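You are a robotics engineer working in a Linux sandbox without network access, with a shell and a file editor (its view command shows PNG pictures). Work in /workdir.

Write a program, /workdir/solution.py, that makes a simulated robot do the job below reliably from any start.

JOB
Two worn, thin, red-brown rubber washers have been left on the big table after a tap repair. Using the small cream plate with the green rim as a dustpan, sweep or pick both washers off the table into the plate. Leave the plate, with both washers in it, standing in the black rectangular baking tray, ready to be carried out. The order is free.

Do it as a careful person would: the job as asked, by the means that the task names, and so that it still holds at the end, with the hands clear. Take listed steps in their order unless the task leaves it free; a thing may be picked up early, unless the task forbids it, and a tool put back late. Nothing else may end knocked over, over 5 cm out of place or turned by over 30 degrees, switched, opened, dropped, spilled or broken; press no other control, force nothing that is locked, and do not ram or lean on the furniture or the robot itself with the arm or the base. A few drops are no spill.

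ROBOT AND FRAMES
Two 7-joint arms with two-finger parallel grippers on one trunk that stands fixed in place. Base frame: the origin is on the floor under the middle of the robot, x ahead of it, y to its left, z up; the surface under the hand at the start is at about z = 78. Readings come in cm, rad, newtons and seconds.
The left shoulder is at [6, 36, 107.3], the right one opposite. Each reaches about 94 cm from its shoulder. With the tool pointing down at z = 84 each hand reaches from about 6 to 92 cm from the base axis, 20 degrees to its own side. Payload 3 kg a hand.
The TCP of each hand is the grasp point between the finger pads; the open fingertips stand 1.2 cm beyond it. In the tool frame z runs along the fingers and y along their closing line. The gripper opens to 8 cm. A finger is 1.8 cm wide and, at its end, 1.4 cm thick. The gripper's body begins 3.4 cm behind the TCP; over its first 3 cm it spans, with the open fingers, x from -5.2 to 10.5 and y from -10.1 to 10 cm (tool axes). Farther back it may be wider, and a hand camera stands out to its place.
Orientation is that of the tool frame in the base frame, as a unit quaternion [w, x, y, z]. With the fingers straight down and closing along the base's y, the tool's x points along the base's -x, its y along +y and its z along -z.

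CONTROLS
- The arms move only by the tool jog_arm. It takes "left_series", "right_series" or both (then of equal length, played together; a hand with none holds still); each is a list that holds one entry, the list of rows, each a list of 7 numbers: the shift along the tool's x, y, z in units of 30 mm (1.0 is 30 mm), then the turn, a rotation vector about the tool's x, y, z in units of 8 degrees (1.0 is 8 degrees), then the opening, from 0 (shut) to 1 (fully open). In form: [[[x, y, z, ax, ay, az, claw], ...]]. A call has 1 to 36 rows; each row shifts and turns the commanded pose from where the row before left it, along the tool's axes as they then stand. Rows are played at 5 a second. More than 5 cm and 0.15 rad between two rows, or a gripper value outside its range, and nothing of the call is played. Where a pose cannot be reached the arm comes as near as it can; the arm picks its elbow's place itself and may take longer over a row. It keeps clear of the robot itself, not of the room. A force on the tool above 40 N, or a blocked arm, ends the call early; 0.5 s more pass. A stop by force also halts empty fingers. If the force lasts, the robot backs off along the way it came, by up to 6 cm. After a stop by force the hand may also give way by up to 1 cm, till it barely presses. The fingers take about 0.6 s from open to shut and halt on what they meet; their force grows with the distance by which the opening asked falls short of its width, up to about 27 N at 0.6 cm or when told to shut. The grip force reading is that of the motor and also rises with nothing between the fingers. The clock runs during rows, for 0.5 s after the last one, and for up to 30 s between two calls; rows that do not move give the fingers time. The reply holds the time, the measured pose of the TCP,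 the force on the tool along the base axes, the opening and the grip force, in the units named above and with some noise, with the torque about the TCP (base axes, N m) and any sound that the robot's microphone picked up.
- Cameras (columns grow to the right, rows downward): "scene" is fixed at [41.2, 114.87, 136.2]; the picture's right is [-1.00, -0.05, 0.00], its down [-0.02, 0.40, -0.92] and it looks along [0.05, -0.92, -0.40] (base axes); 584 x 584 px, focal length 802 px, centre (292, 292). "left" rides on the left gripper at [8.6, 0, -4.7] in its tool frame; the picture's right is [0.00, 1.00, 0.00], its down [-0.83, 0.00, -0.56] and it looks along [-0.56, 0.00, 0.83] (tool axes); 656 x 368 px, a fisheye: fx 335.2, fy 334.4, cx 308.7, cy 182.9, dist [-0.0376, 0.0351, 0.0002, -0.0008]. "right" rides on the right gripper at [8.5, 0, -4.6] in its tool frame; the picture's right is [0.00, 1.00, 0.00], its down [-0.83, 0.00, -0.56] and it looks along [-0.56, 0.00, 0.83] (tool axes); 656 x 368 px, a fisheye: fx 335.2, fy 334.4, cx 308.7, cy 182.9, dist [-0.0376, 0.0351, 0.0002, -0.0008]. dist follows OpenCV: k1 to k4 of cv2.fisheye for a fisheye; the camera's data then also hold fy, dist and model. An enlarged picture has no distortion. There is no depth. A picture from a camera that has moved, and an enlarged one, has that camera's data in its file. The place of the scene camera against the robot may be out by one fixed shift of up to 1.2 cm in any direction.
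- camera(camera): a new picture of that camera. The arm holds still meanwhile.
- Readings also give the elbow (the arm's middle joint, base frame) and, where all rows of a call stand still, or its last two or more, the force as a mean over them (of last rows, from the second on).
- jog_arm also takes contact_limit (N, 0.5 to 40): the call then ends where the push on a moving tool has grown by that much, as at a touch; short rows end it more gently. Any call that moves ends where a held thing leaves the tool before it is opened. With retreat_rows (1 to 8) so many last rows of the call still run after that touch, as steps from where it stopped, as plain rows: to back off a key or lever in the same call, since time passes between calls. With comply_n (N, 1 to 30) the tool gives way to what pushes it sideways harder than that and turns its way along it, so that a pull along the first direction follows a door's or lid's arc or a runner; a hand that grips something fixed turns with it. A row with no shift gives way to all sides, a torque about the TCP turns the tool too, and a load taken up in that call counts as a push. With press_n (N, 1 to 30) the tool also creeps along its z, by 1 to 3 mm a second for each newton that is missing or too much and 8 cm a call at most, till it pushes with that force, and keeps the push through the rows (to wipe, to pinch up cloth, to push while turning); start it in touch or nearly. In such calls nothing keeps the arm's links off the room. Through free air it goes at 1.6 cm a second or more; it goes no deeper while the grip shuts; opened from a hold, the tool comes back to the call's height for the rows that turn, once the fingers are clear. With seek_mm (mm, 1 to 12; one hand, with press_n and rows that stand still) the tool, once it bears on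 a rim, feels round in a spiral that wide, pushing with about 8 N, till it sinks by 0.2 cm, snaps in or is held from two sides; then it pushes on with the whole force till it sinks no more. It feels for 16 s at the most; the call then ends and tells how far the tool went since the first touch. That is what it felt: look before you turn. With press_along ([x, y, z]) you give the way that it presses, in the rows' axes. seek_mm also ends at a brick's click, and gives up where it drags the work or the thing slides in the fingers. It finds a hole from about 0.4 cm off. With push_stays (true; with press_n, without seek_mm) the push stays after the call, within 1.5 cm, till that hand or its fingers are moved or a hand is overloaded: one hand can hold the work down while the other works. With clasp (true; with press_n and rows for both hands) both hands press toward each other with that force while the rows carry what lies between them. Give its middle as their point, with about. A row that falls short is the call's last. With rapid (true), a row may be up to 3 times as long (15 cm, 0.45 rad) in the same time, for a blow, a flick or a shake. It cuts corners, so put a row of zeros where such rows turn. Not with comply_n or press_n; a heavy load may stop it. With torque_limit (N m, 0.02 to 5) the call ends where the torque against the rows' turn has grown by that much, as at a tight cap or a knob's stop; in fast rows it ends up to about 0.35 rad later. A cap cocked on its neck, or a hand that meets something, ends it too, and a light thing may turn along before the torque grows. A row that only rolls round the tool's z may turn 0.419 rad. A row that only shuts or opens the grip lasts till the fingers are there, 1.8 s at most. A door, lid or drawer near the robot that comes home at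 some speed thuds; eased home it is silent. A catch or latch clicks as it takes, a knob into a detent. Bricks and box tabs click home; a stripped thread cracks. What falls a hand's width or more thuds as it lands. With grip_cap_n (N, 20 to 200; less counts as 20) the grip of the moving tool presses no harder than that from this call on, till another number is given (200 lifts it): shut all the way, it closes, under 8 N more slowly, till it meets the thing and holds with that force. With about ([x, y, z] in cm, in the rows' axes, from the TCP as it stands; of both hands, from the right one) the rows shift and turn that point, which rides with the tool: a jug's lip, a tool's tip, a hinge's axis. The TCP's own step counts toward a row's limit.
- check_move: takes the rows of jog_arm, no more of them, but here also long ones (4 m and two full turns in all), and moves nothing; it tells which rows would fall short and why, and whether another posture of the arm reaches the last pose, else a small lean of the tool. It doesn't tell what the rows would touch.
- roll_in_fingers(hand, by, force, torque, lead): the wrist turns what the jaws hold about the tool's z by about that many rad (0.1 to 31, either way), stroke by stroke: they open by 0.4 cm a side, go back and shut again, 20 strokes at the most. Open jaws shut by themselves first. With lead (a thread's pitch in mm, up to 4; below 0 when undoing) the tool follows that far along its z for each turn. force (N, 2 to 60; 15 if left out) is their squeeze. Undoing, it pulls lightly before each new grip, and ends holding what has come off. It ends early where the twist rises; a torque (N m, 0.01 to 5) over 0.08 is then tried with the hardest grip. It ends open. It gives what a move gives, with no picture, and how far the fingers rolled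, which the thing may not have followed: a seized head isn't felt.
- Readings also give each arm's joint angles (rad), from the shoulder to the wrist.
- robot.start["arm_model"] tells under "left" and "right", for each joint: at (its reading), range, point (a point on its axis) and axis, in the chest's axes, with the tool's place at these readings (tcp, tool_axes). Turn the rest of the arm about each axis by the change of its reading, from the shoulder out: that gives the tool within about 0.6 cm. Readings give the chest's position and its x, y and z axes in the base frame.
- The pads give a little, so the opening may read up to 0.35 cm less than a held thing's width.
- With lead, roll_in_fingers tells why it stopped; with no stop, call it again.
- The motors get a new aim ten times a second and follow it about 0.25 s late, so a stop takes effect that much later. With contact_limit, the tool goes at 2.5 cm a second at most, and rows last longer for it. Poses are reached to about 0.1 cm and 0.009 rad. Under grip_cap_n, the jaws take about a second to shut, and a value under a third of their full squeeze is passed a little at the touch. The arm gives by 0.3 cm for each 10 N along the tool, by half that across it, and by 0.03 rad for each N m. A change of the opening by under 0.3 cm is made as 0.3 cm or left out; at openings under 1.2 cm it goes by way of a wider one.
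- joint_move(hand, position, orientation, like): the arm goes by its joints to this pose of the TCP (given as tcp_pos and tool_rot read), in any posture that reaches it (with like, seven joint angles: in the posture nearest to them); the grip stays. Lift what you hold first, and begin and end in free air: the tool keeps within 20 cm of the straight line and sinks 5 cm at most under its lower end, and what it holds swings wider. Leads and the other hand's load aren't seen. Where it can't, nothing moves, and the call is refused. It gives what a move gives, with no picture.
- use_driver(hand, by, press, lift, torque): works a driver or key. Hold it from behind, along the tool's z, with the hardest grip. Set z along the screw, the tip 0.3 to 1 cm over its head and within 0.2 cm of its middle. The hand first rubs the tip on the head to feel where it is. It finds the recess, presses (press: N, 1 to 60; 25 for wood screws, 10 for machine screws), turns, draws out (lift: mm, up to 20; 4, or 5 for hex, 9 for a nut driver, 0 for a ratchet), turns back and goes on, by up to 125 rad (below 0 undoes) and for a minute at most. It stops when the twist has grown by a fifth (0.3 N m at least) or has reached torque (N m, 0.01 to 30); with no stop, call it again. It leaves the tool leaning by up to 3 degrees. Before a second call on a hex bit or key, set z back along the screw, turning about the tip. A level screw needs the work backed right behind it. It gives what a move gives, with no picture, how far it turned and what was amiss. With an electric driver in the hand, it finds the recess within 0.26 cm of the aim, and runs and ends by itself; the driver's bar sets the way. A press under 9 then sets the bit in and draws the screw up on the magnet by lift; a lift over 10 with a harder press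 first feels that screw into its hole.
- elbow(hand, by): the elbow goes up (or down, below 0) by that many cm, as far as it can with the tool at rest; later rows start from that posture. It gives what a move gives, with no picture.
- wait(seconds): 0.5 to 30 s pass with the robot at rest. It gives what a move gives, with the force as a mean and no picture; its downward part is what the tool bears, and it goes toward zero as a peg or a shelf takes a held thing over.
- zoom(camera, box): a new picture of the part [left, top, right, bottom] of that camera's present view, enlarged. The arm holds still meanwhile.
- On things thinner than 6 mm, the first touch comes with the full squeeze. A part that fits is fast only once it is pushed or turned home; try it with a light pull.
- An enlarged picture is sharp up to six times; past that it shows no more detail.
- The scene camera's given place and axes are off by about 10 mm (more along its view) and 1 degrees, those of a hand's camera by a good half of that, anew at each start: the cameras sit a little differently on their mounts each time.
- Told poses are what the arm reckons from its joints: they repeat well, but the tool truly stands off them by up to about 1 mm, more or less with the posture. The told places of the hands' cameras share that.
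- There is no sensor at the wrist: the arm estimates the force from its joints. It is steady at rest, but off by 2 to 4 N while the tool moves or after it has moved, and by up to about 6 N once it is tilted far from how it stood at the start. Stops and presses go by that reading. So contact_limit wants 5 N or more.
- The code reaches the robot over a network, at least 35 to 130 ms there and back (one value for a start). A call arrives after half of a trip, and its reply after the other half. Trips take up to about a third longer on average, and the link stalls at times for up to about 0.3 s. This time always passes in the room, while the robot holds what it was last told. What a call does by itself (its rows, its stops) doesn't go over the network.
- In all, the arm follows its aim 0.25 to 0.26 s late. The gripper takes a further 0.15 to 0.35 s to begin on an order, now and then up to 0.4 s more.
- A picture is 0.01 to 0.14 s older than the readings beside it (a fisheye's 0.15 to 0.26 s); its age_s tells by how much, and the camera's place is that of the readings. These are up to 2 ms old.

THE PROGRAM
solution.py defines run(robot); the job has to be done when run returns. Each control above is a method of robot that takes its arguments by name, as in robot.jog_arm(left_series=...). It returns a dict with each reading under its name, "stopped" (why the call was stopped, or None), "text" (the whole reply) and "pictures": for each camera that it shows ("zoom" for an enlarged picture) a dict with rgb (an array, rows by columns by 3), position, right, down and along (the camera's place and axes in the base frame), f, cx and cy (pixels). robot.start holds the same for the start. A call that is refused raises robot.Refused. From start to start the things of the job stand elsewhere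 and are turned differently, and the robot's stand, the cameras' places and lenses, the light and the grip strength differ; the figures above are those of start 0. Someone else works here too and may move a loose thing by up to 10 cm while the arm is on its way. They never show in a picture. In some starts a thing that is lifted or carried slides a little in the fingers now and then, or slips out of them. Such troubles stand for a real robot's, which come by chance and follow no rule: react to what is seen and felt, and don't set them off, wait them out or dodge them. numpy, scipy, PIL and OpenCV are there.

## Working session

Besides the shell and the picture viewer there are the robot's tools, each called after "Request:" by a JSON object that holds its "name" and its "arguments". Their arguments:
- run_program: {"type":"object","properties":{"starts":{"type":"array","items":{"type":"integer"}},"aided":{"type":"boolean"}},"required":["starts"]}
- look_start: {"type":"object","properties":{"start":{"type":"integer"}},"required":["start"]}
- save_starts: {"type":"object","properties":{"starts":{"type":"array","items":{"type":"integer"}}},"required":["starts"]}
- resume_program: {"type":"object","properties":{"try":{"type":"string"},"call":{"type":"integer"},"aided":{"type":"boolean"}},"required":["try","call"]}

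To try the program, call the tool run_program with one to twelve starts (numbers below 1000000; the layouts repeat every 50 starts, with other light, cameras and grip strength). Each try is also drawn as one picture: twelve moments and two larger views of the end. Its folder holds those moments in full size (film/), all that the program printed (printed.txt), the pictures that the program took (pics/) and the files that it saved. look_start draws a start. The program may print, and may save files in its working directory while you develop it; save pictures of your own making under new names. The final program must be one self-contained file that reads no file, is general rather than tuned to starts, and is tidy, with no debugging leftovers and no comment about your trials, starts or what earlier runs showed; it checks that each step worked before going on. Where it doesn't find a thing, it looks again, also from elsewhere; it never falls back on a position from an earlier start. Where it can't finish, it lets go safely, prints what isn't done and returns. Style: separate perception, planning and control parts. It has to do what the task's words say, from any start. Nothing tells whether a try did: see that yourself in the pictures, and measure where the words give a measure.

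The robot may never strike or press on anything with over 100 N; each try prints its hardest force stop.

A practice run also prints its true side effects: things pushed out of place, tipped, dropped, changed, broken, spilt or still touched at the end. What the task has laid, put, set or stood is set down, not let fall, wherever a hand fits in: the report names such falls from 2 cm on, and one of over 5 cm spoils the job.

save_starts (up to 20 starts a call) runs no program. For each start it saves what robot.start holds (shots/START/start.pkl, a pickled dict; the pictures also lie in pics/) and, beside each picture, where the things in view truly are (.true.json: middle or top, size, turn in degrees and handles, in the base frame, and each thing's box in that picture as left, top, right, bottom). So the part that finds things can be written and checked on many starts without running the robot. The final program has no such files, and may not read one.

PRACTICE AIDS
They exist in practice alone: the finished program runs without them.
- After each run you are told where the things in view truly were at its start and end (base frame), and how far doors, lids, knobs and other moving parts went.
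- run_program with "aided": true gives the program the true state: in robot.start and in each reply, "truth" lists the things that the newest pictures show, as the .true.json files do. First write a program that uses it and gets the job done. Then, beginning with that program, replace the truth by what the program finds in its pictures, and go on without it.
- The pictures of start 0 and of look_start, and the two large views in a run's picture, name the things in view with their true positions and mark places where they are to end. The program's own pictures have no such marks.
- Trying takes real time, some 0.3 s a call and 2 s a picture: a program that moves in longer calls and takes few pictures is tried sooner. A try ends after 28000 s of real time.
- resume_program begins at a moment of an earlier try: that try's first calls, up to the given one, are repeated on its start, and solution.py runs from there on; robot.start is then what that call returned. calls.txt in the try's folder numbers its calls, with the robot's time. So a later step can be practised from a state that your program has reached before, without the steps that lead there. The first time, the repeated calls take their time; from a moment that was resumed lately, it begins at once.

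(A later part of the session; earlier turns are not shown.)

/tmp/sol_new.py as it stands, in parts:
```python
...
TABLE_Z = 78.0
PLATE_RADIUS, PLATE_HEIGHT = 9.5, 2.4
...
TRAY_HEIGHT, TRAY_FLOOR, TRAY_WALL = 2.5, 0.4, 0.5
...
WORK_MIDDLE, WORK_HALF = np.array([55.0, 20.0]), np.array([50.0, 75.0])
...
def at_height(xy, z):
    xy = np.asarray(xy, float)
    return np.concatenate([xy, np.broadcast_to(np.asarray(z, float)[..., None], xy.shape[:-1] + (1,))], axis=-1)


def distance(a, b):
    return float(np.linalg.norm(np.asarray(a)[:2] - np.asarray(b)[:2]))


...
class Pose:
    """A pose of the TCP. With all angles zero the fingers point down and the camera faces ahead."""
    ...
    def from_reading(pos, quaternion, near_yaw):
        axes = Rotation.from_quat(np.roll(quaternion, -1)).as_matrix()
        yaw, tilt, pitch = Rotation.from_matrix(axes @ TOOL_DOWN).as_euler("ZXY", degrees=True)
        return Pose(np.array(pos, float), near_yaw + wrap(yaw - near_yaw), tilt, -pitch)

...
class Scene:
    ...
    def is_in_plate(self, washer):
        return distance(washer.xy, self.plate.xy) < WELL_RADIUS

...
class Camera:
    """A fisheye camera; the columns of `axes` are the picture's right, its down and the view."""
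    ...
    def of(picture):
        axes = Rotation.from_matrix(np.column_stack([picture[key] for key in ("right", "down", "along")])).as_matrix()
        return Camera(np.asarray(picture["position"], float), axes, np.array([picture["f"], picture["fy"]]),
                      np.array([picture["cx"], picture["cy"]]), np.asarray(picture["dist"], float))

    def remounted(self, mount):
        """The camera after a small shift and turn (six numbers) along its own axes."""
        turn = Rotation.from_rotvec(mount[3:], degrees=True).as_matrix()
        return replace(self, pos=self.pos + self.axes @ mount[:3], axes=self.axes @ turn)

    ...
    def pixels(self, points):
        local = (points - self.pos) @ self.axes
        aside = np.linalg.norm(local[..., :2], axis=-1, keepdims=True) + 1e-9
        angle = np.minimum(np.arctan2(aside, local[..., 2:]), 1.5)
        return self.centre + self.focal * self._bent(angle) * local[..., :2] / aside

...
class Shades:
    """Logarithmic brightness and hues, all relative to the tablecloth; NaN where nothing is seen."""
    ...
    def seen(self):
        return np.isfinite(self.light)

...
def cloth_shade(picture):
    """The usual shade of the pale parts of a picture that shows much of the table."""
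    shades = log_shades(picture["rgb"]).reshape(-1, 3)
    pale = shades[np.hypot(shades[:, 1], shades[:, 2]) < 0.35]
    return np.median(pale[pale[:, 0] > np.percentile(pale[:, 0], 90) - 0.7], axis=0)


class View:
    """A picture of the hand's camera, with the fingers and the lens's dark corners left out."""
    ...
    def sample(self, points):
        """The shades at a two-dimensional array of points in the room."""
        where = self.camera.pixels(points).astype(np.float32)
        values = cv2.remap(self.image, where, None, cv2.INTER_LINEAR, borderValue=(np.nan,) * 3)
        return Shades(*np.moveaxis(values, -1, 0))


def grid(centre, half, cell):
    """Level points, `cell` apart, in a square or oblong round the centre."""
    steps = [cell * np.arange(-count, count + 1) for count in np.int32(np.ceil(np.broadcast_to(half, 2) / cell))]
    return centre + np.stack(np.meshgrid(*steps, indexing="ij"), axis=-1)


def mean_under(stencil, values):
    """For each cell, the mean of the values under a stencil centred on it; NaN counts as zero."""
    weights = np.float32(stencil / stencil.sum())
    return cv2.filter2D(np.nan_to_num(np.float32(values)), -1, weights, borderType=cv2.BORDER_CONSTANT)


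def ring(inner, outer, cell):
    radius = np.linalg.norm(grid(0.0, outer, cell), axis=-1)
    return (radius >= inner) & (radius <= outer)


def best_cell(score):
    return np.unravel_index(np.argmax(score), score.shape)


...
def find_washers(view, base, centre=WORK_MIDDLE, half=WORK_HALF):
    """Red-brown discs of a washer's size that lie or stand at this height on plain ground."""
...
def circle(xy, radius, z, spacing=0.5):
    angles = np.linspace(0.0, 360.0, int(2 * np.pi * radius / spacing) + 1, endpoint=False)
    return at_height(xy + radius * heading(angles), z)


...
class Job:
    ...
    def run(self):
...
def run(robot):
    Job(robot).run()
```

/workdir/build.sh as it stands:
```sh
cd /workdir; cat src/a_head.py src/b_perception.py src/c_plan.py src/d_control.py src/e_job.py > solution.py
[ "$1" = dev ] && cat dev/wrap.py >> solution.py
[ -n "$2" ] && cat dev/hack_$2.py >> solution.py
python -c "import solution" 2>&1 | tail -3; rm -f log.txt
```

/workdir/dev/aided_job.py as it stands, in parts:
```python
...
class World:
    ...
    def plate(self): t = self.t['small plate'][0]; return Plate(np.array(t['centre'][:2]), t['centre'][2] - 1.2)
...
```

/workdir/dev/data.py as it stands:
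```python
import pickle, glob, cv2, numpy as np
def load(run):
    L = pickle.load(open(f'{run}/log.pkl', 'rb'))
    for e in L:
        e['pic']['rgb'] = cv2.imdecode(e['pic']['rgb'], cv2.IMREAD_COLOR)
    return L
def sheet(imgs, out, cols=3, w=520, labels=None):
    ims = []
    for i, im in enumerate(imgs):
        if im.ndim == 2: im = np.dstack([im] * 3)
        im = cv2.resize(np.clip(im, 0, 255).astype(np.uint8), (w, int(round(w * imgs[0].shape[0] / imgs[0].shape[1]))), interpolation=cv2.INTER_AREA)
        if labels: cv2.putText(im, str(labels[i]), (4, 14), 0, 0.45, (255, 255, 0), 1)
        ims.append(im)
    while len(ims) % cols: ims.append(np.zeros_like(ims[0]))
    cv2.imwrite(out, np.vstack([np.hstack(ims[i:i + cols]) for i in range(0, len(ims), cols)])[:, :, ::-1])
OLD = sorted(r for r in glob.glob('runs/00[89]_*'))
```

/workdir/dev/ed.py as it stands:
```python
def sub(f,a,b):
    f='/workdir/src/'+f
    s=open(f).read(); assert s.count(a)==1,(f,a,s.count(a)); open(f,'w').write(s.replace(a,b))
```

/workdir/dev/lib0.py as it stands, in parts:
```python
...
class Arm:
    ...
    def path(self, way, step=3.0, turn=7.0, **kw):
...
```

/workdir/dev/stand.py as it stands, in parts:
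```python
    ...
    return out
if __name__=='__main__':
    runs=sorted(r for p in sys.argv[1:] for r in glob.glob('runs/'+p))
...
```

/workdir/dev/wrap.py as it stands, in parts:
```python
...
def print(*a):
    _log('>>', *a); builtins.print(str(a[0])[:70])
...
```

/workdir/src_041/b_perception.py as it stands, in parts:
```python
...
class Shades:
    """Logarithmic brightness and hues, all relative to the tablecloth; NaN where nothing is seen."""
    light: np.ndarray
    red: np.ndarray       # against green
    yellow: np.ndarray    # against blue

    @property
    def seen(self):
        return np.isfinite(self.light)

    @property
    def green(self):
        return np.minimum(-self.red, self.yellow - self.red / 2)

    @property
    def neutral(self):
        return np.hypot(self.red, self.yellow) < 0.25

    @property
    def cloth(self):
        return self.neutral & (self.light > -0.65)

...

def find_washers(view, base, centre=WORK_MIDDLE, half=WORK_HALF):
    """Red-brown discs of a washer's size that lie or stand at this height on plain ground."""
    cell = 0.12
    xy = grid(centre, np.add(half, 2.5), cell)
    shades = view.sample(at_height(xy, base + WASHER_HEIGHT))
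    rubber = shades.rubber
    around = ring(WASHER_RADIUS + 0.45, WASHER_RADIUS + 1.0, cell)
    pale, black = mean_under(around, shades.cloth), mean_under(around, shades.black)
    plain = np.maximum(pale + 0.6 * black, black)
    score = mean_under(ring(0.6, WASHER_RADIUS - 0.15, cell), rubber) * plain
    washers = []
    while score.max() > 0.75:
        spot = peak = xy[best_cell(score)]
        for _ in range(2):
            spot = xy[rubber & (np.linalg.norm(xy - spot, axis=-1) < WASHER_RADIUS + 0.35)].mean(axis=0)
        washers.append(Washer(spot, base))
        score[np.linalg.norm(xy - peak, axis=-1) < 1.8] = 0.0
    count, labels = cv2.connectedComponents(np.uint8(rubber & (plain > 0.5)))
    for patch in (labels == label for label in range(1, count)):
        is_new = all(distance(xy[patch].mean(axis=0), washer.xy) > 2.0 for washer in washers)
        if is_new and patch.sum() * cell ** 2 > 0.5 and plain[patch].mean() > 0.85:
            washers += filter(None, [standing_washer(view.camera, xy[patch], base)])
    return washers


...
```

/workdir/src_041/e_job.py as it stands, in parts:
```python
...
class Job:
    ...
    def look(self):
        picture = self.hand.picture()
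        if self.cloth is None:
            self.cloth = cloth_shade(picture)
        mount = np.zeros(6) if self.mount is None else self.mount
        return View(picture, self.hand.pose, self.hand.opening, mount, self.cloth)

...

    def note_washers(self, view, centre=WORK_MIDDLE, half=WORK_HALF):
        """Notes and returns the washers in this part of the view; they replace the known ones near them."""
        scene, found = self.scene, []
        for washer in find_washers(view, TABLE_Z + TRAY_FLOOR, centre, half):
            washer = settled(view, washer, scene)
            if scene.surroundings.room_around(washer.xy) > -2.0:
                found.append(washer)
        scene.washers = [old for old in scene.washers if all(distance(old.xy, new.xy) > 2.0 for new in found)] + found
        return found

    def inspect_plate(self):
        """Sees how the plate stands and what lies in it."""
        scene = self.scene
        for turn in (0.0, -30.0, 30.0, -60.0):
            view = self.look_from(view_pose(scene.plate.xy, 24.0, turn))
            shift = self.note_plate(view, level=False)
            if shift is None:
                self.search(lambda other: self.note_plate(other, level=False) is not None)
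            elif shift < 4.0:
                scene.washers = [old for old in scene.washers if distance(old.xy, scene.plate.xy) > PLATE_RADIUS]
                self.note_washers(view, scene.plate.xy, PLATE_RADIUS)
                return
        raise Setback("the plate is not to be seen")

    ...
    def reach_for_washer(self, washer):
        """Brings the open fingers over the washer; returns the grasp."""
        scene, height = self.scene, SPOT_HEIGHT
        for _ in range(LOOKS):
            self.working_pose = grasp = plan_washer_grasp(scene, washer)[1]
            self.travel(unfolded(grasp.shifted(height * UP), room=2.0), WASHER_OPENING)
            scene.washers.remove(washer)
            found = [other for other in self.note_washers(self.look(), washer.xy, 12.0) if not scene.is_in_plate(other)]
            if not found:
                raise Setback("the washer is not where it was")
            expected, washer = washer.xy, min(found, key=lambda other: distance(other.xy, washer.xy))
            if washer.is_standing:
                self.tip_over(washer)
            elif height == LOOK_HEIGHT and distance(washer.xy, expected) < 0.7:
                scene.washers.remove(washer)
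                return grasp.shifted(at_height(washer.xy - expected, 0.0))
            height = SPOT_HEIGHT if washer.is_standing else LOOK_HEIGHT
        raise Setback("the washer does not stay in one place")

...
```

```bash
cd /workdir && ls runs/048_start224/pics/*_left.png | sed 's/.*\///; s/_left.png//' | tr '\n' ' '; python - <<'E'
import glob,json,cv2,numpy as np
fs=sorted(glob.glob('runs/048_start224/pics/*_left.png'))
for i,f in enumerate(fs[11:26],11):
    j=json.load(open(f.replace('.png','.json')))
    print(i,f[-12:],np.round(j['position'],1),np.round(j['along'],2))
ims=[cv2.imread(f) for f in fs[15:21]]
for im,f in zip(ims,fs[15:21]): cv2.putText(im,f[-12:-4],(5,20),0,0.6,(0,255,255),2)
cv2.imwrite('dev/t.png',np.vstack([np.hstack(ims[i:i+2]) for i in (0,2,4)]))
E
```

```text
000 006 009 013 017 021 025 028 032 039 044 059 074 078 088 093 111 114 120 124 131 134 140 143 150 153 159 162 169 172 178 181 188 191 197 200 207 210 215 219 225 228 234 237 244 247 252 256 262 265 271 274 280 284 289 292 299 302 307 310 317 320 325 328 335 338 343 346 353 356 361 364 371 374 11 059_left.png [28.7 26.6 87.6] [ 0.26 -0.49 -0.83]
12 074_left.png [ 33.6  51.4 118.9] [ 0.5   0.27 -0.83]
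13 078_left.png [ 20.3  28.1 106.7] [ 0.49 -0.28 -0.83]
14 088_left.png [28.1 42.3 96. ] [ 0.56  0.02 -0.83]
15 093_left.png [28.4 42.2 87.3] [ 0.56  0.01 -0.83]
16 111_left.png [ 33.7  51.4 118.8] [ 0.49  0.27 -0.83]
17 114_left.png [ 19.9  28.2 106.8] [ 0.49 -0.28 -0.83]
18 120_left.png [33.3 35.2 99.9] [-0.01 -0.33 -0.94]
19 124_left.png [33.3 35.  91. ] [-0.01 -0.33 -0.94]
20 131_left.png [ 33.7  51.4 118.8] [ 0.49  0.27 -0.83]
21 134_left.png [ 19.8  28.2 106.9] [ 0.49 -0.28 -0.83]
22 140_left.png [32.6 18.6 95.5] [ 0.04  0.76 -0.65]
23 143_left.png [32.6 18.7 86.7] [ 0.04  0.76 -0.65]
24 150_left.png [ 33.7  51.4 118.8] [ 0.5   0.27 -0.83]
25 153_left.png [ 19.8  28.2 106.8] [ 0.49 -0.27 -0.83]
```

View /workdir/dev/t.png

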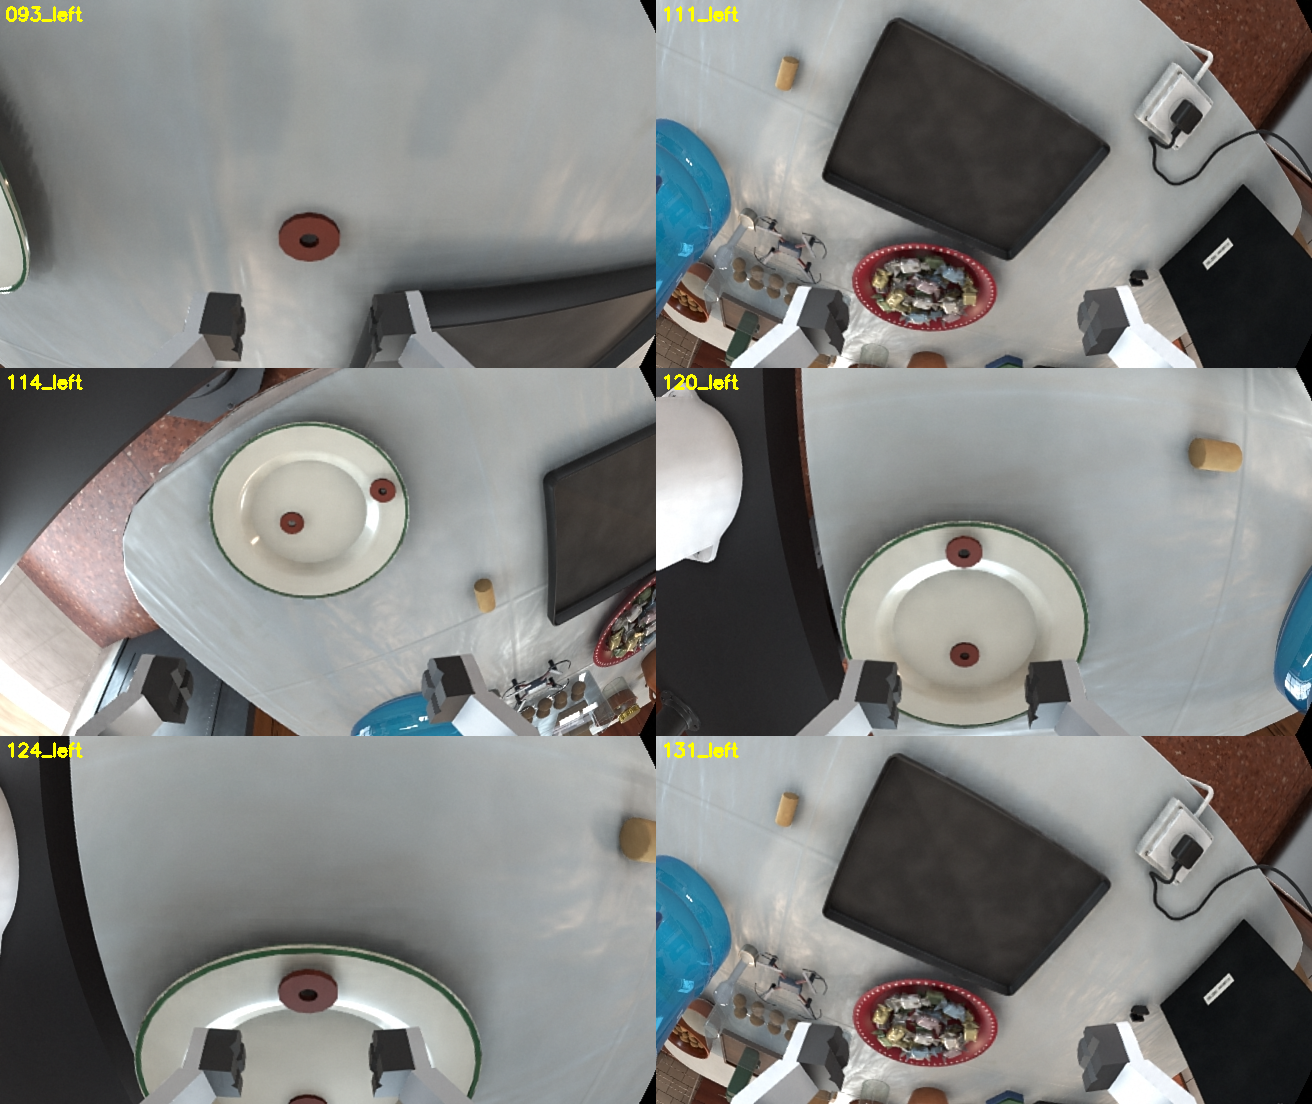

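```bash
cd /workdir && cp solution.py /tmp/sol_new.py && cat > dev/rim224.py <<'E'
import sys,glob,json,cv2,numpy as np
sys.path.insert(0,'/tmp'); from sol_new import *
def load(f):
    j=json.load(open(f.replace('.png','.json'))); j['rgb']=cv2.imread(f)[...,::-1]; return j
fs=sorted(glob.glob('runs/048_start224/pics/*_left.png'))
cloth=cloth_shade(load(fs[1]))
def view(f,op):
    j=load(f); r,d,a=(np.array(j[k]) for k in('right','down','along'))
    x=-0.83*d-0.56*a; z=-0.56*d+0.83*a
    A=Rotation.from_matrix(np.column_stack([x,r,z])).as_matrix()
    pos=np.array(j['position'])-A@[8.6,0,-4.7]
    return View(j,Pose.from_reading(pos,np.roll(Rotation.from_matrix(A).as_quat(),1),0),op,np.zeros(6),cloth)
if __name__=='__main__':
  for f in fs[17:44]:
    v=view(f,4.2)
    if v.camera.pos[2]>110: continue
    out=[]
    for base in (78.4,79.85):
        cell=0.12; xy=grid(np.array([33.1,28.3]),6.0,cell); sh=v.sample(at_height(xy,base+0.3))
        around=ring(1.65,2.2,cell); pale,black=mean_under(around,sh.cloth),mean_under(around,sh.black)
        plain=np.maximum(pale+0.6*black,black); rub=mean_under(ring(0.6,1.05,cell),sh.rubber)
        k=best_cell(rub*plain); m=(np.linalg.norm(xy-xy[k],axis=-1)<1.0)&(np.linalg.norm(xy-xy[k],axis=-1)>0.65)
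        a=(np.linalg.norm(xy-xy[k],axis=-1)<2.2)&(np.linalg.norm(xy-xy[k],axis=-1)>1.65)
        out.append(f"rub {rub[k]:.2f} plain {plain[k]:.2f} seen {sh.seen[a].mean():.2f} red {np.nanmedian(sh.red[m]):.2f} n{len(find_washers(v,base,np.array([33.1,28.3]),4.0))}")
    print(f[-12:-9],round(v.camera.pos[2]),' | '.join(out))
E
python dev/rim224.py
```

```text
114 107 rub 1.00 plain 0.97 seen 1.00 red 0.60 n1 | rub 0.99 plain 0.98 seen 1.00 red 0.60 n1
120 100 rub 1.00 plain 0.98 seen 1.00 red 0.50 n1 | rub 0.95 plain 0.97 seen 1.00 red 0.50 n1
124 91 rub 0.66 plain 0.95 seen 1.00 red 0.36 n0 | rub 0.59 plain 0.91 seen 1.00 red 0.36 n0
134 107 rub 1.00 plain 0.98 seen 1.00 red 0.60 n1 | rub 1.00 plain 0.98 seen 1.00 red 0.60 n1
140 95 rub 1.00 plain 0.97 seen 1.00 red 0.66 n1 | rub 1.00 plain 0.95 seen 1.00 red 0.66 n1
143 87 rub 1.00 plain 0.74 seen 1.00 red 0.66 n0 | rub 1.00 plain 0.90 seen 1.00 red 0.66 n1
153 107 rub 1.00 plain 0.98 seen 1.00 red 0.60 n1 | rub 1.00 plain 0.98 seen 1.00 red 0.61 n1
159 100 rub 1.00 plain 0.98 seen 1.00 red 0.50 n1 | rub 0.95 plain 0.97 seen 1.00 red 0.51 n1
162 91 rub 0.68 plain 0.93 seen 1.00 red 0.36 n0 | rub 0.60 plain 0.91 seen 1.00 red 0.36 n0
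172 107 rub 1.00 plain 0.97 seen 1.00 red 0.60 n1 | rub 0.99 plain 0.97 seen 1.00 red 0.60 n1
178 95 rub 1.00 plain 0.96 seen 1.00 red 0.66 n1 | rub 1.00 plain 0.94 seen 1.00 red 0.65 n1
181 87 rub 1.00 plain 0.74 seen 1.00 red 0.66 n0 | rub 1.00 plain 0.88 seen 1.00 red 0.66 n1
191 107 rub 1.00 plain 0.98 seen 1.00 red 0.60 n1 | rub 1.00 plain 0.98 seen 1.00 red 0.61 n1
197 100 rub 1.00 plain 0.97 seen 1.00 red 0.51 n1 | rub 0.97 plain 0.97 seen 1.00 red 0.51 n1
200 91 rub 0.66 plain 0.92 seen 1.00 red 0.36 n0 | rub 0.56 plain 0.90 seen 1.00 red 0.36 n0
210 107 rub 1.00 plain 0.98 seen 1.00 red 0.60 n1 | rub 1.00 plain 0.98 seen 1.00 red 0.60 n1
215 95 rub 1.00 plain 0.96 seen 1.00 red 0.65 n1 | rub 1.00 plain 0.96 seen 1.00 red 0.67 n1
219 87 rub 0.99 plain 0.75 seen 1.00 red 0.66 n0 | rub 1.00 plain 0.90 seen 1.00 red 0.66 n1
228 107 rub 1.00 plain 0.97 seen 1.00 red 0.60 n1 | rub 1.00 plain 0.97 seen 1.00 red 0.61 n1
234 100 rub 1.00 plain 0.98 seen 1.00 red 0.49 n1 | rub 0.98 plain 0.98 seen 1.00 red 0.50 n1
237 91 rub 0.68 plain 0.92 seen 1.00 red 0.36 n0 | rub 0.62 plain 0.91 seen 1.00 red 0.36 n0
```

```bash
cd /workdir && cat dev/stand.py; ls runs/*/log.pkl | wc -l; nproc
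```

```text
import sys, glob; sys.path[:0]=['/tmp','/workdir/dev']
from sol_new import *
from data import load
from multiprocessing import Pool
cv2.setNumThreads(1)
def one(run):
    try: L=load(run)
    except Exception: return []
    if not L or 'opening' not in L[0]: return []
    cloth=cloth_shade(L[0]['pic']); out=[]
    for e in L:
        if e['tag'] not in ('survey','<genexpr>','reach_for_washer','inspect_plate','tray_from_above') or e['mount'] is None: continue
        pose=Pose(*e['pose']); v=View(e['pic'],pose,e['opening'],e['mount'],cloth)
        ws=find_washers(v,TABLE_Z+TRAY_FLOOR) if e['tag'] not in('reach_for_washer','inspect_plate') else find_washers(v,TABLE_Z+TRAY_FLOOR,pose.pos[:2],18.)
        T=e['truth'].get('tap washer',[])
        out.append(None)
        for w in ws:
            t=min(T,key=lambda t:distance(t['centre'],w.xy)) if T else None
            if w.is_standing or (t and t['tilt'] in range(60,120)):
                out.append(f"{run[5:]} {e['n']} {e['tag'][:12]} {'STAND' if w.is_standing else 'flat'} {np.round(w.xy,1)} "+(f"facing {np.degrees(np.arctan2(*w.facing[::-1]))%180:.0f} " if w.is_standing else '')+(f"true {t['centre']} tilt {t['tilt']} d {distance(t['centre'],w.xy):.1f}" if t else 'no truth'))
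    return out
if __name__=='__main__':
    runs=sorted(r for p in sys.argv[1:] for r in glob.glob('runs/'+p))
    with Pool(4) as P: res=[x for o in P.map(one,runs,1) for x in o]
    print(sum(x is None for x in res),'views'); print('\n'.join(x for x in res if x))
126
2
```

```bash
cd /workdir && cat > dev/thresh.py <<'E'
import sys, glob, pickle; sys.path[:0]=['/tmp','/workdir/dev']
import sol_new
from sol_new import *
from data import load
from multiprocessing import Pool
cv2.setNumThreads(1)
RULES={'.35':lambda s:(s.red>0.35)&(s.yellow<1.6*s.red),
       '.27':lambda s:(s.red>0.27)&(s.yellow<1.6*s.red),
       '.20':lambda s:(s.red>0.20)&(s.yellow<1.6*s.red),
       'sheen':lambda s:((s.red>0.35)&(s.yellow<1.6*s.red))|((s.red>0.2)&(s.yellow<s.red))}
def one(run):
    try: L=load(run)
    except Exception: return []
    if not L or 'opening' not in L[0]: return []
    cloth=cloth_shade(L[0]['pic']); out=[]
    for e in L:
        T=e['truth'].get('tap washer',[])
        if e['tag'] not in ('survey','<genexpr>','reach_for_washer','inspect_plate') or e['mount'] is None or len(T)<2: continue
        pose=Pose(*e['pose']); v=View(e['pic'],pose,e['opening'],e['mount'],cloth)
        near=e['tag'] in('reach_for_washer','inspect_plate')
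        rec=dict(run=run[5:],n=e['n'],tag=e['tag'],z=pose.pos[2],col=[],res={})
        vis=[]
        for t in T:
            c=np.array(t['centre']); s=v.sample(circle(c[:2],0.8,c[2]+0.15,0.2)[None]); a=v.sample(circle(c[:2],2.2,c[2],0.3)[None])
            if a.seen.all() and s.seen.all() and t['tilt']<30 and (not near or np.abs(c[:2]-pose.pos[:2]).max()<16):
                vis.append(c); rec['col'].append([np.median(s.red),np.median(s.yellow),np.median(s.light)])
        for name,rule in RULES.items():
            Shades.rubber=property(rule)
            ws=find_washers(v,78.4,pose.pos[:2],18.) if near else find_washers(v,78.4)
            def at(w,c): return w.xy+(w.xy-v.camera.pos[:2])*(c[2]+0.15-78.7)/(78.7-v.camera.pos[2])
            ph=[w.xy for w in ws if min(distance(at(w,t['centre']),t['centre']) for t in T)>2.0]
            err=[min([distance(at(w,c),c) for w in ws],default=9.) for c in vis]
            rec['res'][name]=(ph,err,sum(w.is_standing for w in ws))
        out.append(rec)
    return out
if __name__=='__main__':
    runs=sorted(r for p in sys.argv[1:] for r in glob.glob('runs/'+p))
    with Pool(2) as P: R=[x for o in P.map(one,runs,1) for x in o]
    pickle.dump(R,open('dev/thresh.pkl','wb'))
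    C=np.array([c for r in R for c in r['col']]); print(len(R),'views',len(C),'washers')
    for i,n in enumerate(('red','yellow','light')): print(n,np.round(np.percentile(C[:,i],[0,0.5,2,10,50,90,100]),2))
    for name in RULES:
        ph=[(r['run'],r['n'],np.round(p).tolist()) for r in R for p in r['res'][name][0]]
        close=np.array([x for r in R if r['z']<86 for x in r['res'][name][1]]); al=np.array([x for r in R for x in r['res'][name][1]])
        print(name,'phantoms',len(ph),ph[:5],'missed',(al>2).sum(),'standing',sum(r['res'][name][2] for r in R),'close err',np.round(np.percentile(close[close<2],[50,95,100]),2))
E
time timeout 560 python dev/thresh.py '0[23]*' '040*'
```

```text
1018 views 1301 washers
red [0.18 0.3  0.4  0.54 0.64 0.69 0.77]
yellow [0.12 0.19 0.29 0.38 0.48 0.53 0.61]
light [-1.31 -1.18 -1.14 -1.07 -0.92 -0.81 -0.13]
.35 phantoms 0 [] missed 7 standing 49 close err [0.22 0.38 0.61]
.27 phantoms 4 [('024_start62', 69, [42.0, 14.0]), ('031_start121', 18, [80.0, 69.0]), ('036_start121', 18, [81.0, 68.0]), ('039_start121', 18, [80.0, 69.0])] missed 3 standing 39 close err [0.22 0.38 0.61]
.20 phantoms 151 [('020_start28', 27, [25.0, -17.0]), ('021_start58', 25, [25.0, -35.0]), ('021_start58', 95, [25.0, -35.0]), ('021_start58', 144, [25.0, -35.0]), ('021_start71', 18, [34.0, -37.0])] missed 0 standing 70 close err [0.23 0.38 0.64]
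sheen phantoms 138 [('020_start28', 27, [25.0, -17.0]), ('021_start58', 25, [25.0, -35.0]), ('021_start58', 95, [25.0, -35.0]), ('021_start58', 144, [25.0, -35.0]), ('021_start71', 18, [34.0, -37.0])] missed 0 standing 70 close err [0.23 0.38 0.64]
real	5m25.191s
user	10m14.452s
sys	0m20.691s
```

```bash
cd /workdir && python - <<'E'
import pickle,numpy as np,collections
R=pickle.load(open('dev/thresh.pkl','rb'))
for name in ('.35','.27','.20'):
    print(name,'missed:',[(r['run'],r['n'],r['tag'][:7],round(r['z']),round(float(c[0]),2)) for r in R for x,c in zip(r['res'][name][1],r['col']) if x>2])
    c=collections.Counter((r['tag'][:7],)+tuple(int(5*round(v/5)) for v in p) for r in R for p in r['res'][name][0] if r['tag'] in('reach_for_washer','inspect_plate'))
    print('   near phantoms',dict(c))
E
```

```text
.35 missed: [('020_start22', 21, 'survey', 120, 0.33), ('020_start29', 19, 'survey', 120, 0.41), ('021_start58', 19, 'survey', 120, 0.32), ('021_start58', 19, 'survey', 120, 0.26), ('024_start67', 19, 'survey', 120, 0.28), ('024_start72', 19, 'survey', 120, 0.37), ('026_start107', 19, 'survey', 120, 0.34)]
   near phantoms {}
.27 missed: [('020_start22', 21, 'survey', 120, 0.33), ('021_start58', 19, 'survey', 120, 0.26), ('024_start67', 19, 'survey', 120, 0.28)]
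   near phantoms {('reach_f', 40, 15): 1}
.20 missed: []
   near phantoms {('inspect', 25, -15): 1, ('inspect', 25, -35): 3, ('inspect', 40, -5): 1, ('reach_f', 40, 15): 1, ('inspect', 25, -10): 1}
```

```bash
cd /workdir && python - <<'E'
import pickle,sys,numpy as np,cv2
sys.path[:0]=['/tmp','dev']
from sol_new import *
from data import load
R=pickle.load(open('dev/thresh.pkl','rb'))
ims=[]
for r in R:
    if r['tag'] in('reach_for_washer','inspect_plate'):
        for p in r['res']['.20'][0]:
            L=load('runs/'+r['run']); e=[e for e in L if e['n']==r['n']][0]
            print(r['run'],r['n'],r['tag'],np.round(p,1),'plate',e['truth']['small plate'][0]['centre'],[t['centre'] for t in e['truth']['tap washer']],'tcp',np.round(e['pose'][0]))
            im=np.ascontiguousarray(e['pic']['rgb'][...,::-1]); u=Camera.of(e['pic']).remounted(e['mount']).pixels(at_height(p,78.7))
            cv2.circle(im,tuple(map(int,u)),25,(0,255,255),1); ims.append(cv2.resize(im,None,fx=0.6,fy=0.6,interpolation=cv2.INTER_AREA))
ims+= [0*ims[0]]*(-len(ims)%3)
cv2.imwrite('dev/t.png',np.vstack([np.hstack(ims[i:i+3]) for i in range(0,len(ims),3)]))
E
```

```text
020_start28 27 inspect_plate [ 24.8 -17.3] plate [45.7, -4.8, 79.2] [[65.1, 6.2, 78.1], [64.8, -1.9, 78.1]] tcp [ 41.   0. 102.]
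021_start58 25 inspect_plate [ 25.  -34.7] plate [45.2, -30.9, 79.2] [[61.7, -1.2, 78.1], [53.0, -20.2, 78.1]] tcp [ 41. -25. 102.]
021_start58 95 inspect_plate [ 25.  -34.7] plate [45.2, -30.9, 79.2] [[46.1, -29.2, 78.6], [47.5, -32.3, 78.6]] tcp [ 42. -25. 102.]
021_start58 144 inspect_plate [ 25.5 -34.7] plate [46.5, -30.5, 79.2] [[48.8, -28.3, 78.6], [50.2, -31.3, 78.6]] tcp [ 42. -24. 102.]
021_start71 27 inspect_plate [38.6 -6.2] plate [49.5, 5.9, 79.2] [[34.5, 39.5, 78.1], [31.3, 23.9, 78.1]] tcp [ 44.  10. 102.]
024_start62 69 reach_for_washer [42.2 14. ] plate [38.5, -10.8, 79.2] [[57.2, 7.6, 78.1], [38.9, -8.8, 78.6]] tcp [57.  8. 82.]
025_start78 62 inspect_plate [24.5 -9.6] plate [45.7, -4.8, 79.2] [[65.1, 6.2, 78.1], [45.9, -2.9, 78.6]] tcp [ 41.   0. 102.]
```

View /workdir/dev/t.png

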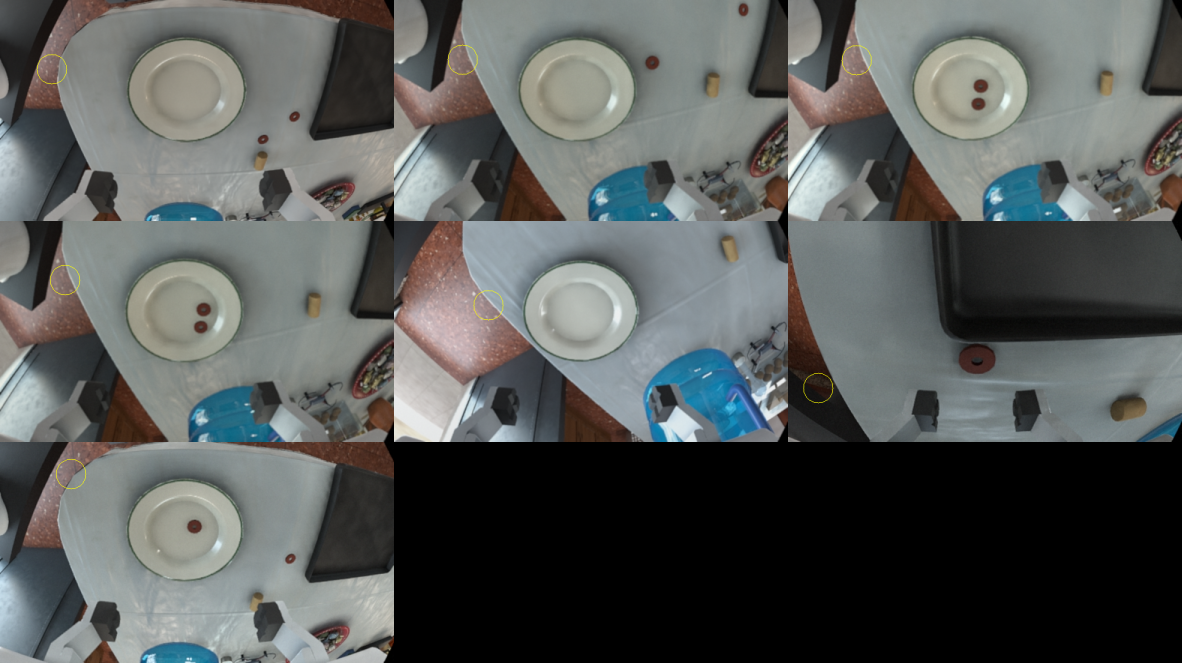

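```bash
cd /workdir && python - <<'E'
import sys; sys.path.insert(0,'dev')
from ed import sub
sub('b_perception.py','''    @property
    def rubber(self):
        return (self.red > 0.35) & (self.yellow < 1.6 * self.red)
''','''    @property
    def reddish(self):
        return (self.red > 0.2) & (self.yellow < 1.6 * self.red)

    @property
    def rubber(self):
        return self.reddish & (self.red > 0.35)
''')
sub('b_perception.py','''def find_washers(view, base, centre=WORK_MIDDLE, half=WORK_HALF):
    """Red-brown discs of a washer's size that lie or stand at this height on plain ground."""
''','''def find_washers(view, base=TABLE_Z + TRAY_FLOOR, centre=WORK_MIDDLE, half=WORK_HALF, likely=0.0):
    """Red-brown discs of a washer's size that lie or stand at this height on plain ground.

    Within `likely` of the centre, those that a sheen has made pale count too.
    """
''')
sub('b_perception.py','''    rubber = shades.rubber
''','''    rubber = np.where(np.linalg.norm(xy - centre, axis=-1) < likely, shades.reddish, shades.rubber)
''')
sub('e_job.py','''    def note_washers(self, view, centre=WORK_MIDDLE, half=WORK_HALF):
        """Notes and returns the washers in this part of the view; they replace the known ones near them."""
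        scene, found = self.scene, []
        for washer in find_washers(view, TABLE_Z + TRAY_FLOOR, centre, half):
''','''    def note_washers(self, view, **where):
        """Notes and returns the washers in this part of the view; they replace the known ones near them."""
        scene, found = self.scene, []
        for washer in find_washers(view, **where):
''')
sub('e_job.py','''self.note_washers(view, scene.plate.xy, PLATE_RADIUS)''','''self.note_washers(view, centre=scene.plate.xy, half=PLATE_RADIUS, likely=PLATE_RADIUS)''')
sub('e_job.py','''            found = [other for other in self.note_washers(self.look(), washer.xy, 12.0) if not scene.is_in_plate(other)]
''','''            seen = self.note_washers(self.look(), base=washer.base, centre=washer.xy, half=12.0, likely=4.0)
            found = [other for other in seen if not scene.is_in_plate(other)]
''')
E
sh build.sh && python -m py_compile solution.py && echo BUILD_OK && cp solution.py /tmp/sol_new.py && cat > dev/check2.py <<'E'
import sys, glob; sys.path[:0]=['/tmp','/workdir/dev']
from sol_new import *
from data import load
from multiprocessing import Pool
cv2.setNumThreads(1)
def one(run):
    try: L=load(run)
    except Exception: return []
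    if not L or 'opening' not in L[0]: return []
    cloth=cloth_shade(L[0]['pic']); out=[]
    for e in L:
        T=e['truth'].get('tap washer',[])
        if e['tag'] not in ('reach_for_washer','inspect_plate') or e['mount'] is None or len(T)<2: continue
        pose=Pose(*e['pose']); v=View(e['pic'],pose,e['opening'],e['mount'],cloth)
        def at(w,c): return w.xy if w.is_standing else w.xy+(w.xy-v.camera.pos[:2])*(c[2]-0.15-w.base)/(w.base+0.3-v.camera.pos[2])
        if e['tag']=='inspect_plate':
            P=np.array(e['truth']['small plate'][0]['centre'][:2]); want=[t for t in T if distance(t['centre'],P)<9]
            old=find_washers(v,centre=P,half=9.5); new=find_washers(v,centre=P,half=9.5,likely=9.5)
        else:
            t=min(T,key=lambda t:distance(t['centre'],pose.pos)); c=np.array(t['centre']); want=[t]
            base=78.0 if t['tilt']>60 else c[2]-0.15
            old=find_washers(v,centre=c[:2],half=12.); new=find_washers(v,base,c[:2],12.,4.)
        ph=sum(min(distance(at(w,t['centre']),t['centre']) for t in T)>2 for w in new)
        for t in want:
            eo,en=(min([(distance(at(w,t['centre']),t['centre']),w.is_standing) for w in ws],default=(9.,False)) for ws in (old,new))
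            out.append((run[5:],e['n'],e['tag'],pose.pos[2],t['tilt'],eo[0],en[0],en[1],ph))
        if not want: out.append((run[5:],e['n'],e['tag'],pose.pos[2],0,0.,0.,False,ph))
    return out
if __name__=='__main__':
    runs=sorted(r for p in sys.argv[1:] for r in glob.glob('runs/'+p))
    with Pool(2) as P: R=[x for o in P.map(one,runs,1) for x in o]
    print(len(R),'cases; phantoms',[r[:3] for r in R if r[8]],'missed old',sum(r[5]>2 for r in R),'new',[r[:4] for r in R if r[6]>2])
    print('standing wrongly/unnoticed',[r[:5] for r in R if r[6]<2 and r[7]!=(60<r[4]<120)],'standing ok',sum(r[7] for r in R))
    c=np.array([r[5:7] for r in R if r[3]<86 and max(r[5:7])<2]); print('close err old/new',np.round(np.percentile(c,[50,95,100],axis=0).T,2).tolist())
E
python dev/check2.py '0[23]*' '040*'; python - <<'E'
import sys; sys.path[:0]=['/tmp','dev']
from rim224 import *
for f in fs[17:30]:
    v=view(f,4.2)
    if v.camera.pos[2]<102: print(f[-12:-9],[np.round(w.xy,1).tolist() for w in find_washers(v,79.85,np.array([33.1,28.3]),4.0,4.0)],end='; ')
E
echo; sed -n 76,92p runs/048_start224/calls.txt | tr '\n' ';'
```

```text
BUILD_OK
1022 cases; phantoms [] missed old 0 new []
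standing wrongly/unnoticed [] standing ok 13
close err old/new [[0.21, 0.31, 0.43], [0.22, 0.33, 0.43]]
120 [[33.0, 28.2]]; 124 [[33.0, 28.3]]; 140 [[33.2, 28.7]]; 143 [[33.1, 28.6]]; 159 [[33.0, 28.2]]; 162 [[33.0, 28.4]]; 
76 125.0 s wait;77 126.9 s jog_arm;78 128.0 s wait;79 130.6 s jog_arm;80 131.8 s jog_arm;81 132.9 s wait;82 134.2 s jog_arm;83 137.8 s jog_arm;84 140.4 s jog_arm;85 141.9 s jog_arm;86 143.0 s wait;87 146.8 s jog_arm;88 147.8 s wait;89 147.9 s camera;90 151.8 s jog_arm;91 152.9 s wait;92 153.0 s camera;
```

```bash
cd /workdir && sh build.sh dev rise && python -m py_compile solution.py && echo BUILD_OK
```

```text
BUILD_OK
```

Request:
{"name": "resume_program", "arguments": {"try": "048_start224", "call": 88, "aided": true}}

```text
start 224: the program ran to its end; ended at 529 s after 228 calls; force stops 0; side effects: none; picture: runs/049_start224/film.png
truly, at the start (base frame, cm): tap washer middle [36.9, 42.4, 78.1], turned 2.0 degrees; small plate middle [32.8, 20.9, 79.2], turned 112.0 degrees; tap washer middle [47.0, 33.5, 78.1], turned -175.0 degrees; baking tray middle [53.5, 62.1, 79.2], turned -92.0 degrees; cork middle [52.9, 35.0, 79.2], turned 90.0 degrees; empty carboy middle [79.5, 18.0, 103.0], turned 148.0 degrees; disc player plug middle [30.5, 85.0, 81.2], turned 90.0 degrees
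truly, at the end (base frame, cm): tap washer middle [51.1, 58.1, 79.0], turned 114.0 degrees; small plate middle [53.1, 62.2, 79.6], turned 164.0 degrees; tap washer middle [54.6, 59.1, 79.0], turned -166.0 degrees; baking tray middle [53.5, 62.1, 79.2], turned -91.0 degrees; cork middle [52.9, 35.0, 79.2], turned 90.0 degrees; wrapped sweet middle [75.6, 64.0, 80.8], turned -52.0 degrees; wrapped sweet middle [73.9, 71.4, 80.8], turned -102.0 degrees; wrapped sweet middle [74.3, 67.6, 79.2], turned -77.0 degrees; disc player plug middle [30.5, 85.0, 81.2], turned 90.0 degrees; wrapped sweet middle [77.4, 68.0, 82.4], turned -98.0 degrees; wrapped sweet middle [77.5, 68.8, 80.8], turned -80.0 degrees; wrapped sweet middle [78.9, 61.9, 79.2], turned -28.0 degrees; wrapped sweet middle [77.4, 69.5, 79.2], turned -89.0 degrees; wrapped sweet middle [75.9, 74.7, 79.2], turned -127.0 degrees; wrapped sweet middle [82.5, 60.7, 80.8], turned 2.0 degrees; wrapped sweet middle [82.5, 69.5, 82.4], turned -84.0 degrees
Setback: the plate has slid in the fingers.
Setback: the plate has slid in the fingers.
Done: the plate stands in the tray with both washers in it.
```

```bash
cd /workdir && grep -n "washer(\|RISE" runs/049_start224/log.txt | head -14 | cut -d: -f2- | cut -c1-215; sh build.sh && python -m py_compile solution.py && echo BUILD_OK && awk 'length>120{print FNR": "length}' solution.py; grep -c "truth\|pickle\|_log" solution.py; cp solution.py dev/final_candidate_3.py; cp -r src src_050; md5sum solution.py
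```

```text
1 move t150 p[41.2, 55.5, 114.0] w8.0 F[0, -2, -1] q[2.4, 0.4, 1.3, -0.4] plate(32.8,20.9,79.2)/0 tray(53.5,62.1,79.2)/0 washer(33.1,28.3,80.0)/17 washer(32.7,19.1,78.6)/0 cork(52.9,35.0,79.2)/90  
38 do_next_part/fetch_washer/feel_down t210 p[33.1, 27.9, 81.2] w4.2 F[-2, 0, 0] q[3.0, 0.6, 0.3, -1.5] washer(33.1,28.3,80.0)/17 washer(32.7,19.1,78.7)/0 !! stopped in row 10 (left hand): the force on the tool chan
RISE 0.16 beyond 0.25 lean -15.0 tilt 0.0 s22
39 do_next_part/fetch_washer/set_opening t211 p[33.1, 27.9, 81.2] w2.8 F[-1, 0, -2] q[3.0, 0.6, 0.3, -1.5] washer(33.1,28.3,80.0)/17 washer(32.7,19.1,78.6)/0 
RISE 0.09 beyond 0.25 lean -15.0 tilt 0.0 s22
45 do_next_part/fetch_washer/set_opening t218 p[33.1, 27.9, 81.2] w2.24 F[-2, -2, 0] q[3.0, 0.6, 0.3, -1.5] plate(32.8,20.8,79.2)/0 washer(33.1,28.2,80.0)/17 washer(32.7,19.0,78.6)/0 
47 do_next_part/fetch_washer/move t220 p[33.0, 27.9, 82.7] w2.24 F[0, -2, -2] q[3.0, 0.6, 0.4, -1.5] washer(33.0,28.2,81.5)/17 washer(32.7,19.0,78.6)/0 
48 fetch_washer/go_to/move t228 p[30.1, 21.7, 82.7] w2.24 F[0, -1, -2] q[2.9, 1.0, 0.8, -0.5] washer(29.9,21.7,81.6)/12 washer(32.7,19.0,78.6)/0 
52 fetch_washer/lay_washer_down/feel_down t232 p[30.2, 21.7, 80.6] w2.24 F[0, -1, 1] q[2.9, 1.1, 0.7, -0.5] washer(30.0,21.7,79.5)/12 washer(32.7,19.0,78.6)/0 
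53 lay_washer_down/feel_down/settle t233 p[30.2, 21.7, 80.6] w2.24 F[0, -1, 1] q[2.9, 1.1, 0.7, -0.5] washer(30.0,21.7,79.4)/12 washer(32.7,19.0,78.6)/0 
54 fetch_washer/lay_washer_down/feel_down t234 p[30.2, 21.7, 80.1] w2.24 F[-1, -3, -2] q[2.9, 1.1, 0.7, -0.5] washer(30.0,21.7,79.0)/12 washer(32.7,19.0,78.6)/0 
RISE None beyond -0.25 lean -10.0 tilt 0.0 s24
55 fetch_washer/lay_washer_down/set_opening t236 p[30.2, 21.7, 80.1] w2.84 F[-1, -2, -2] q[2.9, 1.1, 0.7, -0.5] washer(30.0,21.7,78.6)/0 washer(32.7,19.0,78.6)/0 
RISE -0.03 beyond 0.7 lean 0.0 tilt -4.5 s24
BUILD_OK
0
36bed9f9e3d628954f55ebe9c5b6e39b  solution.py
```

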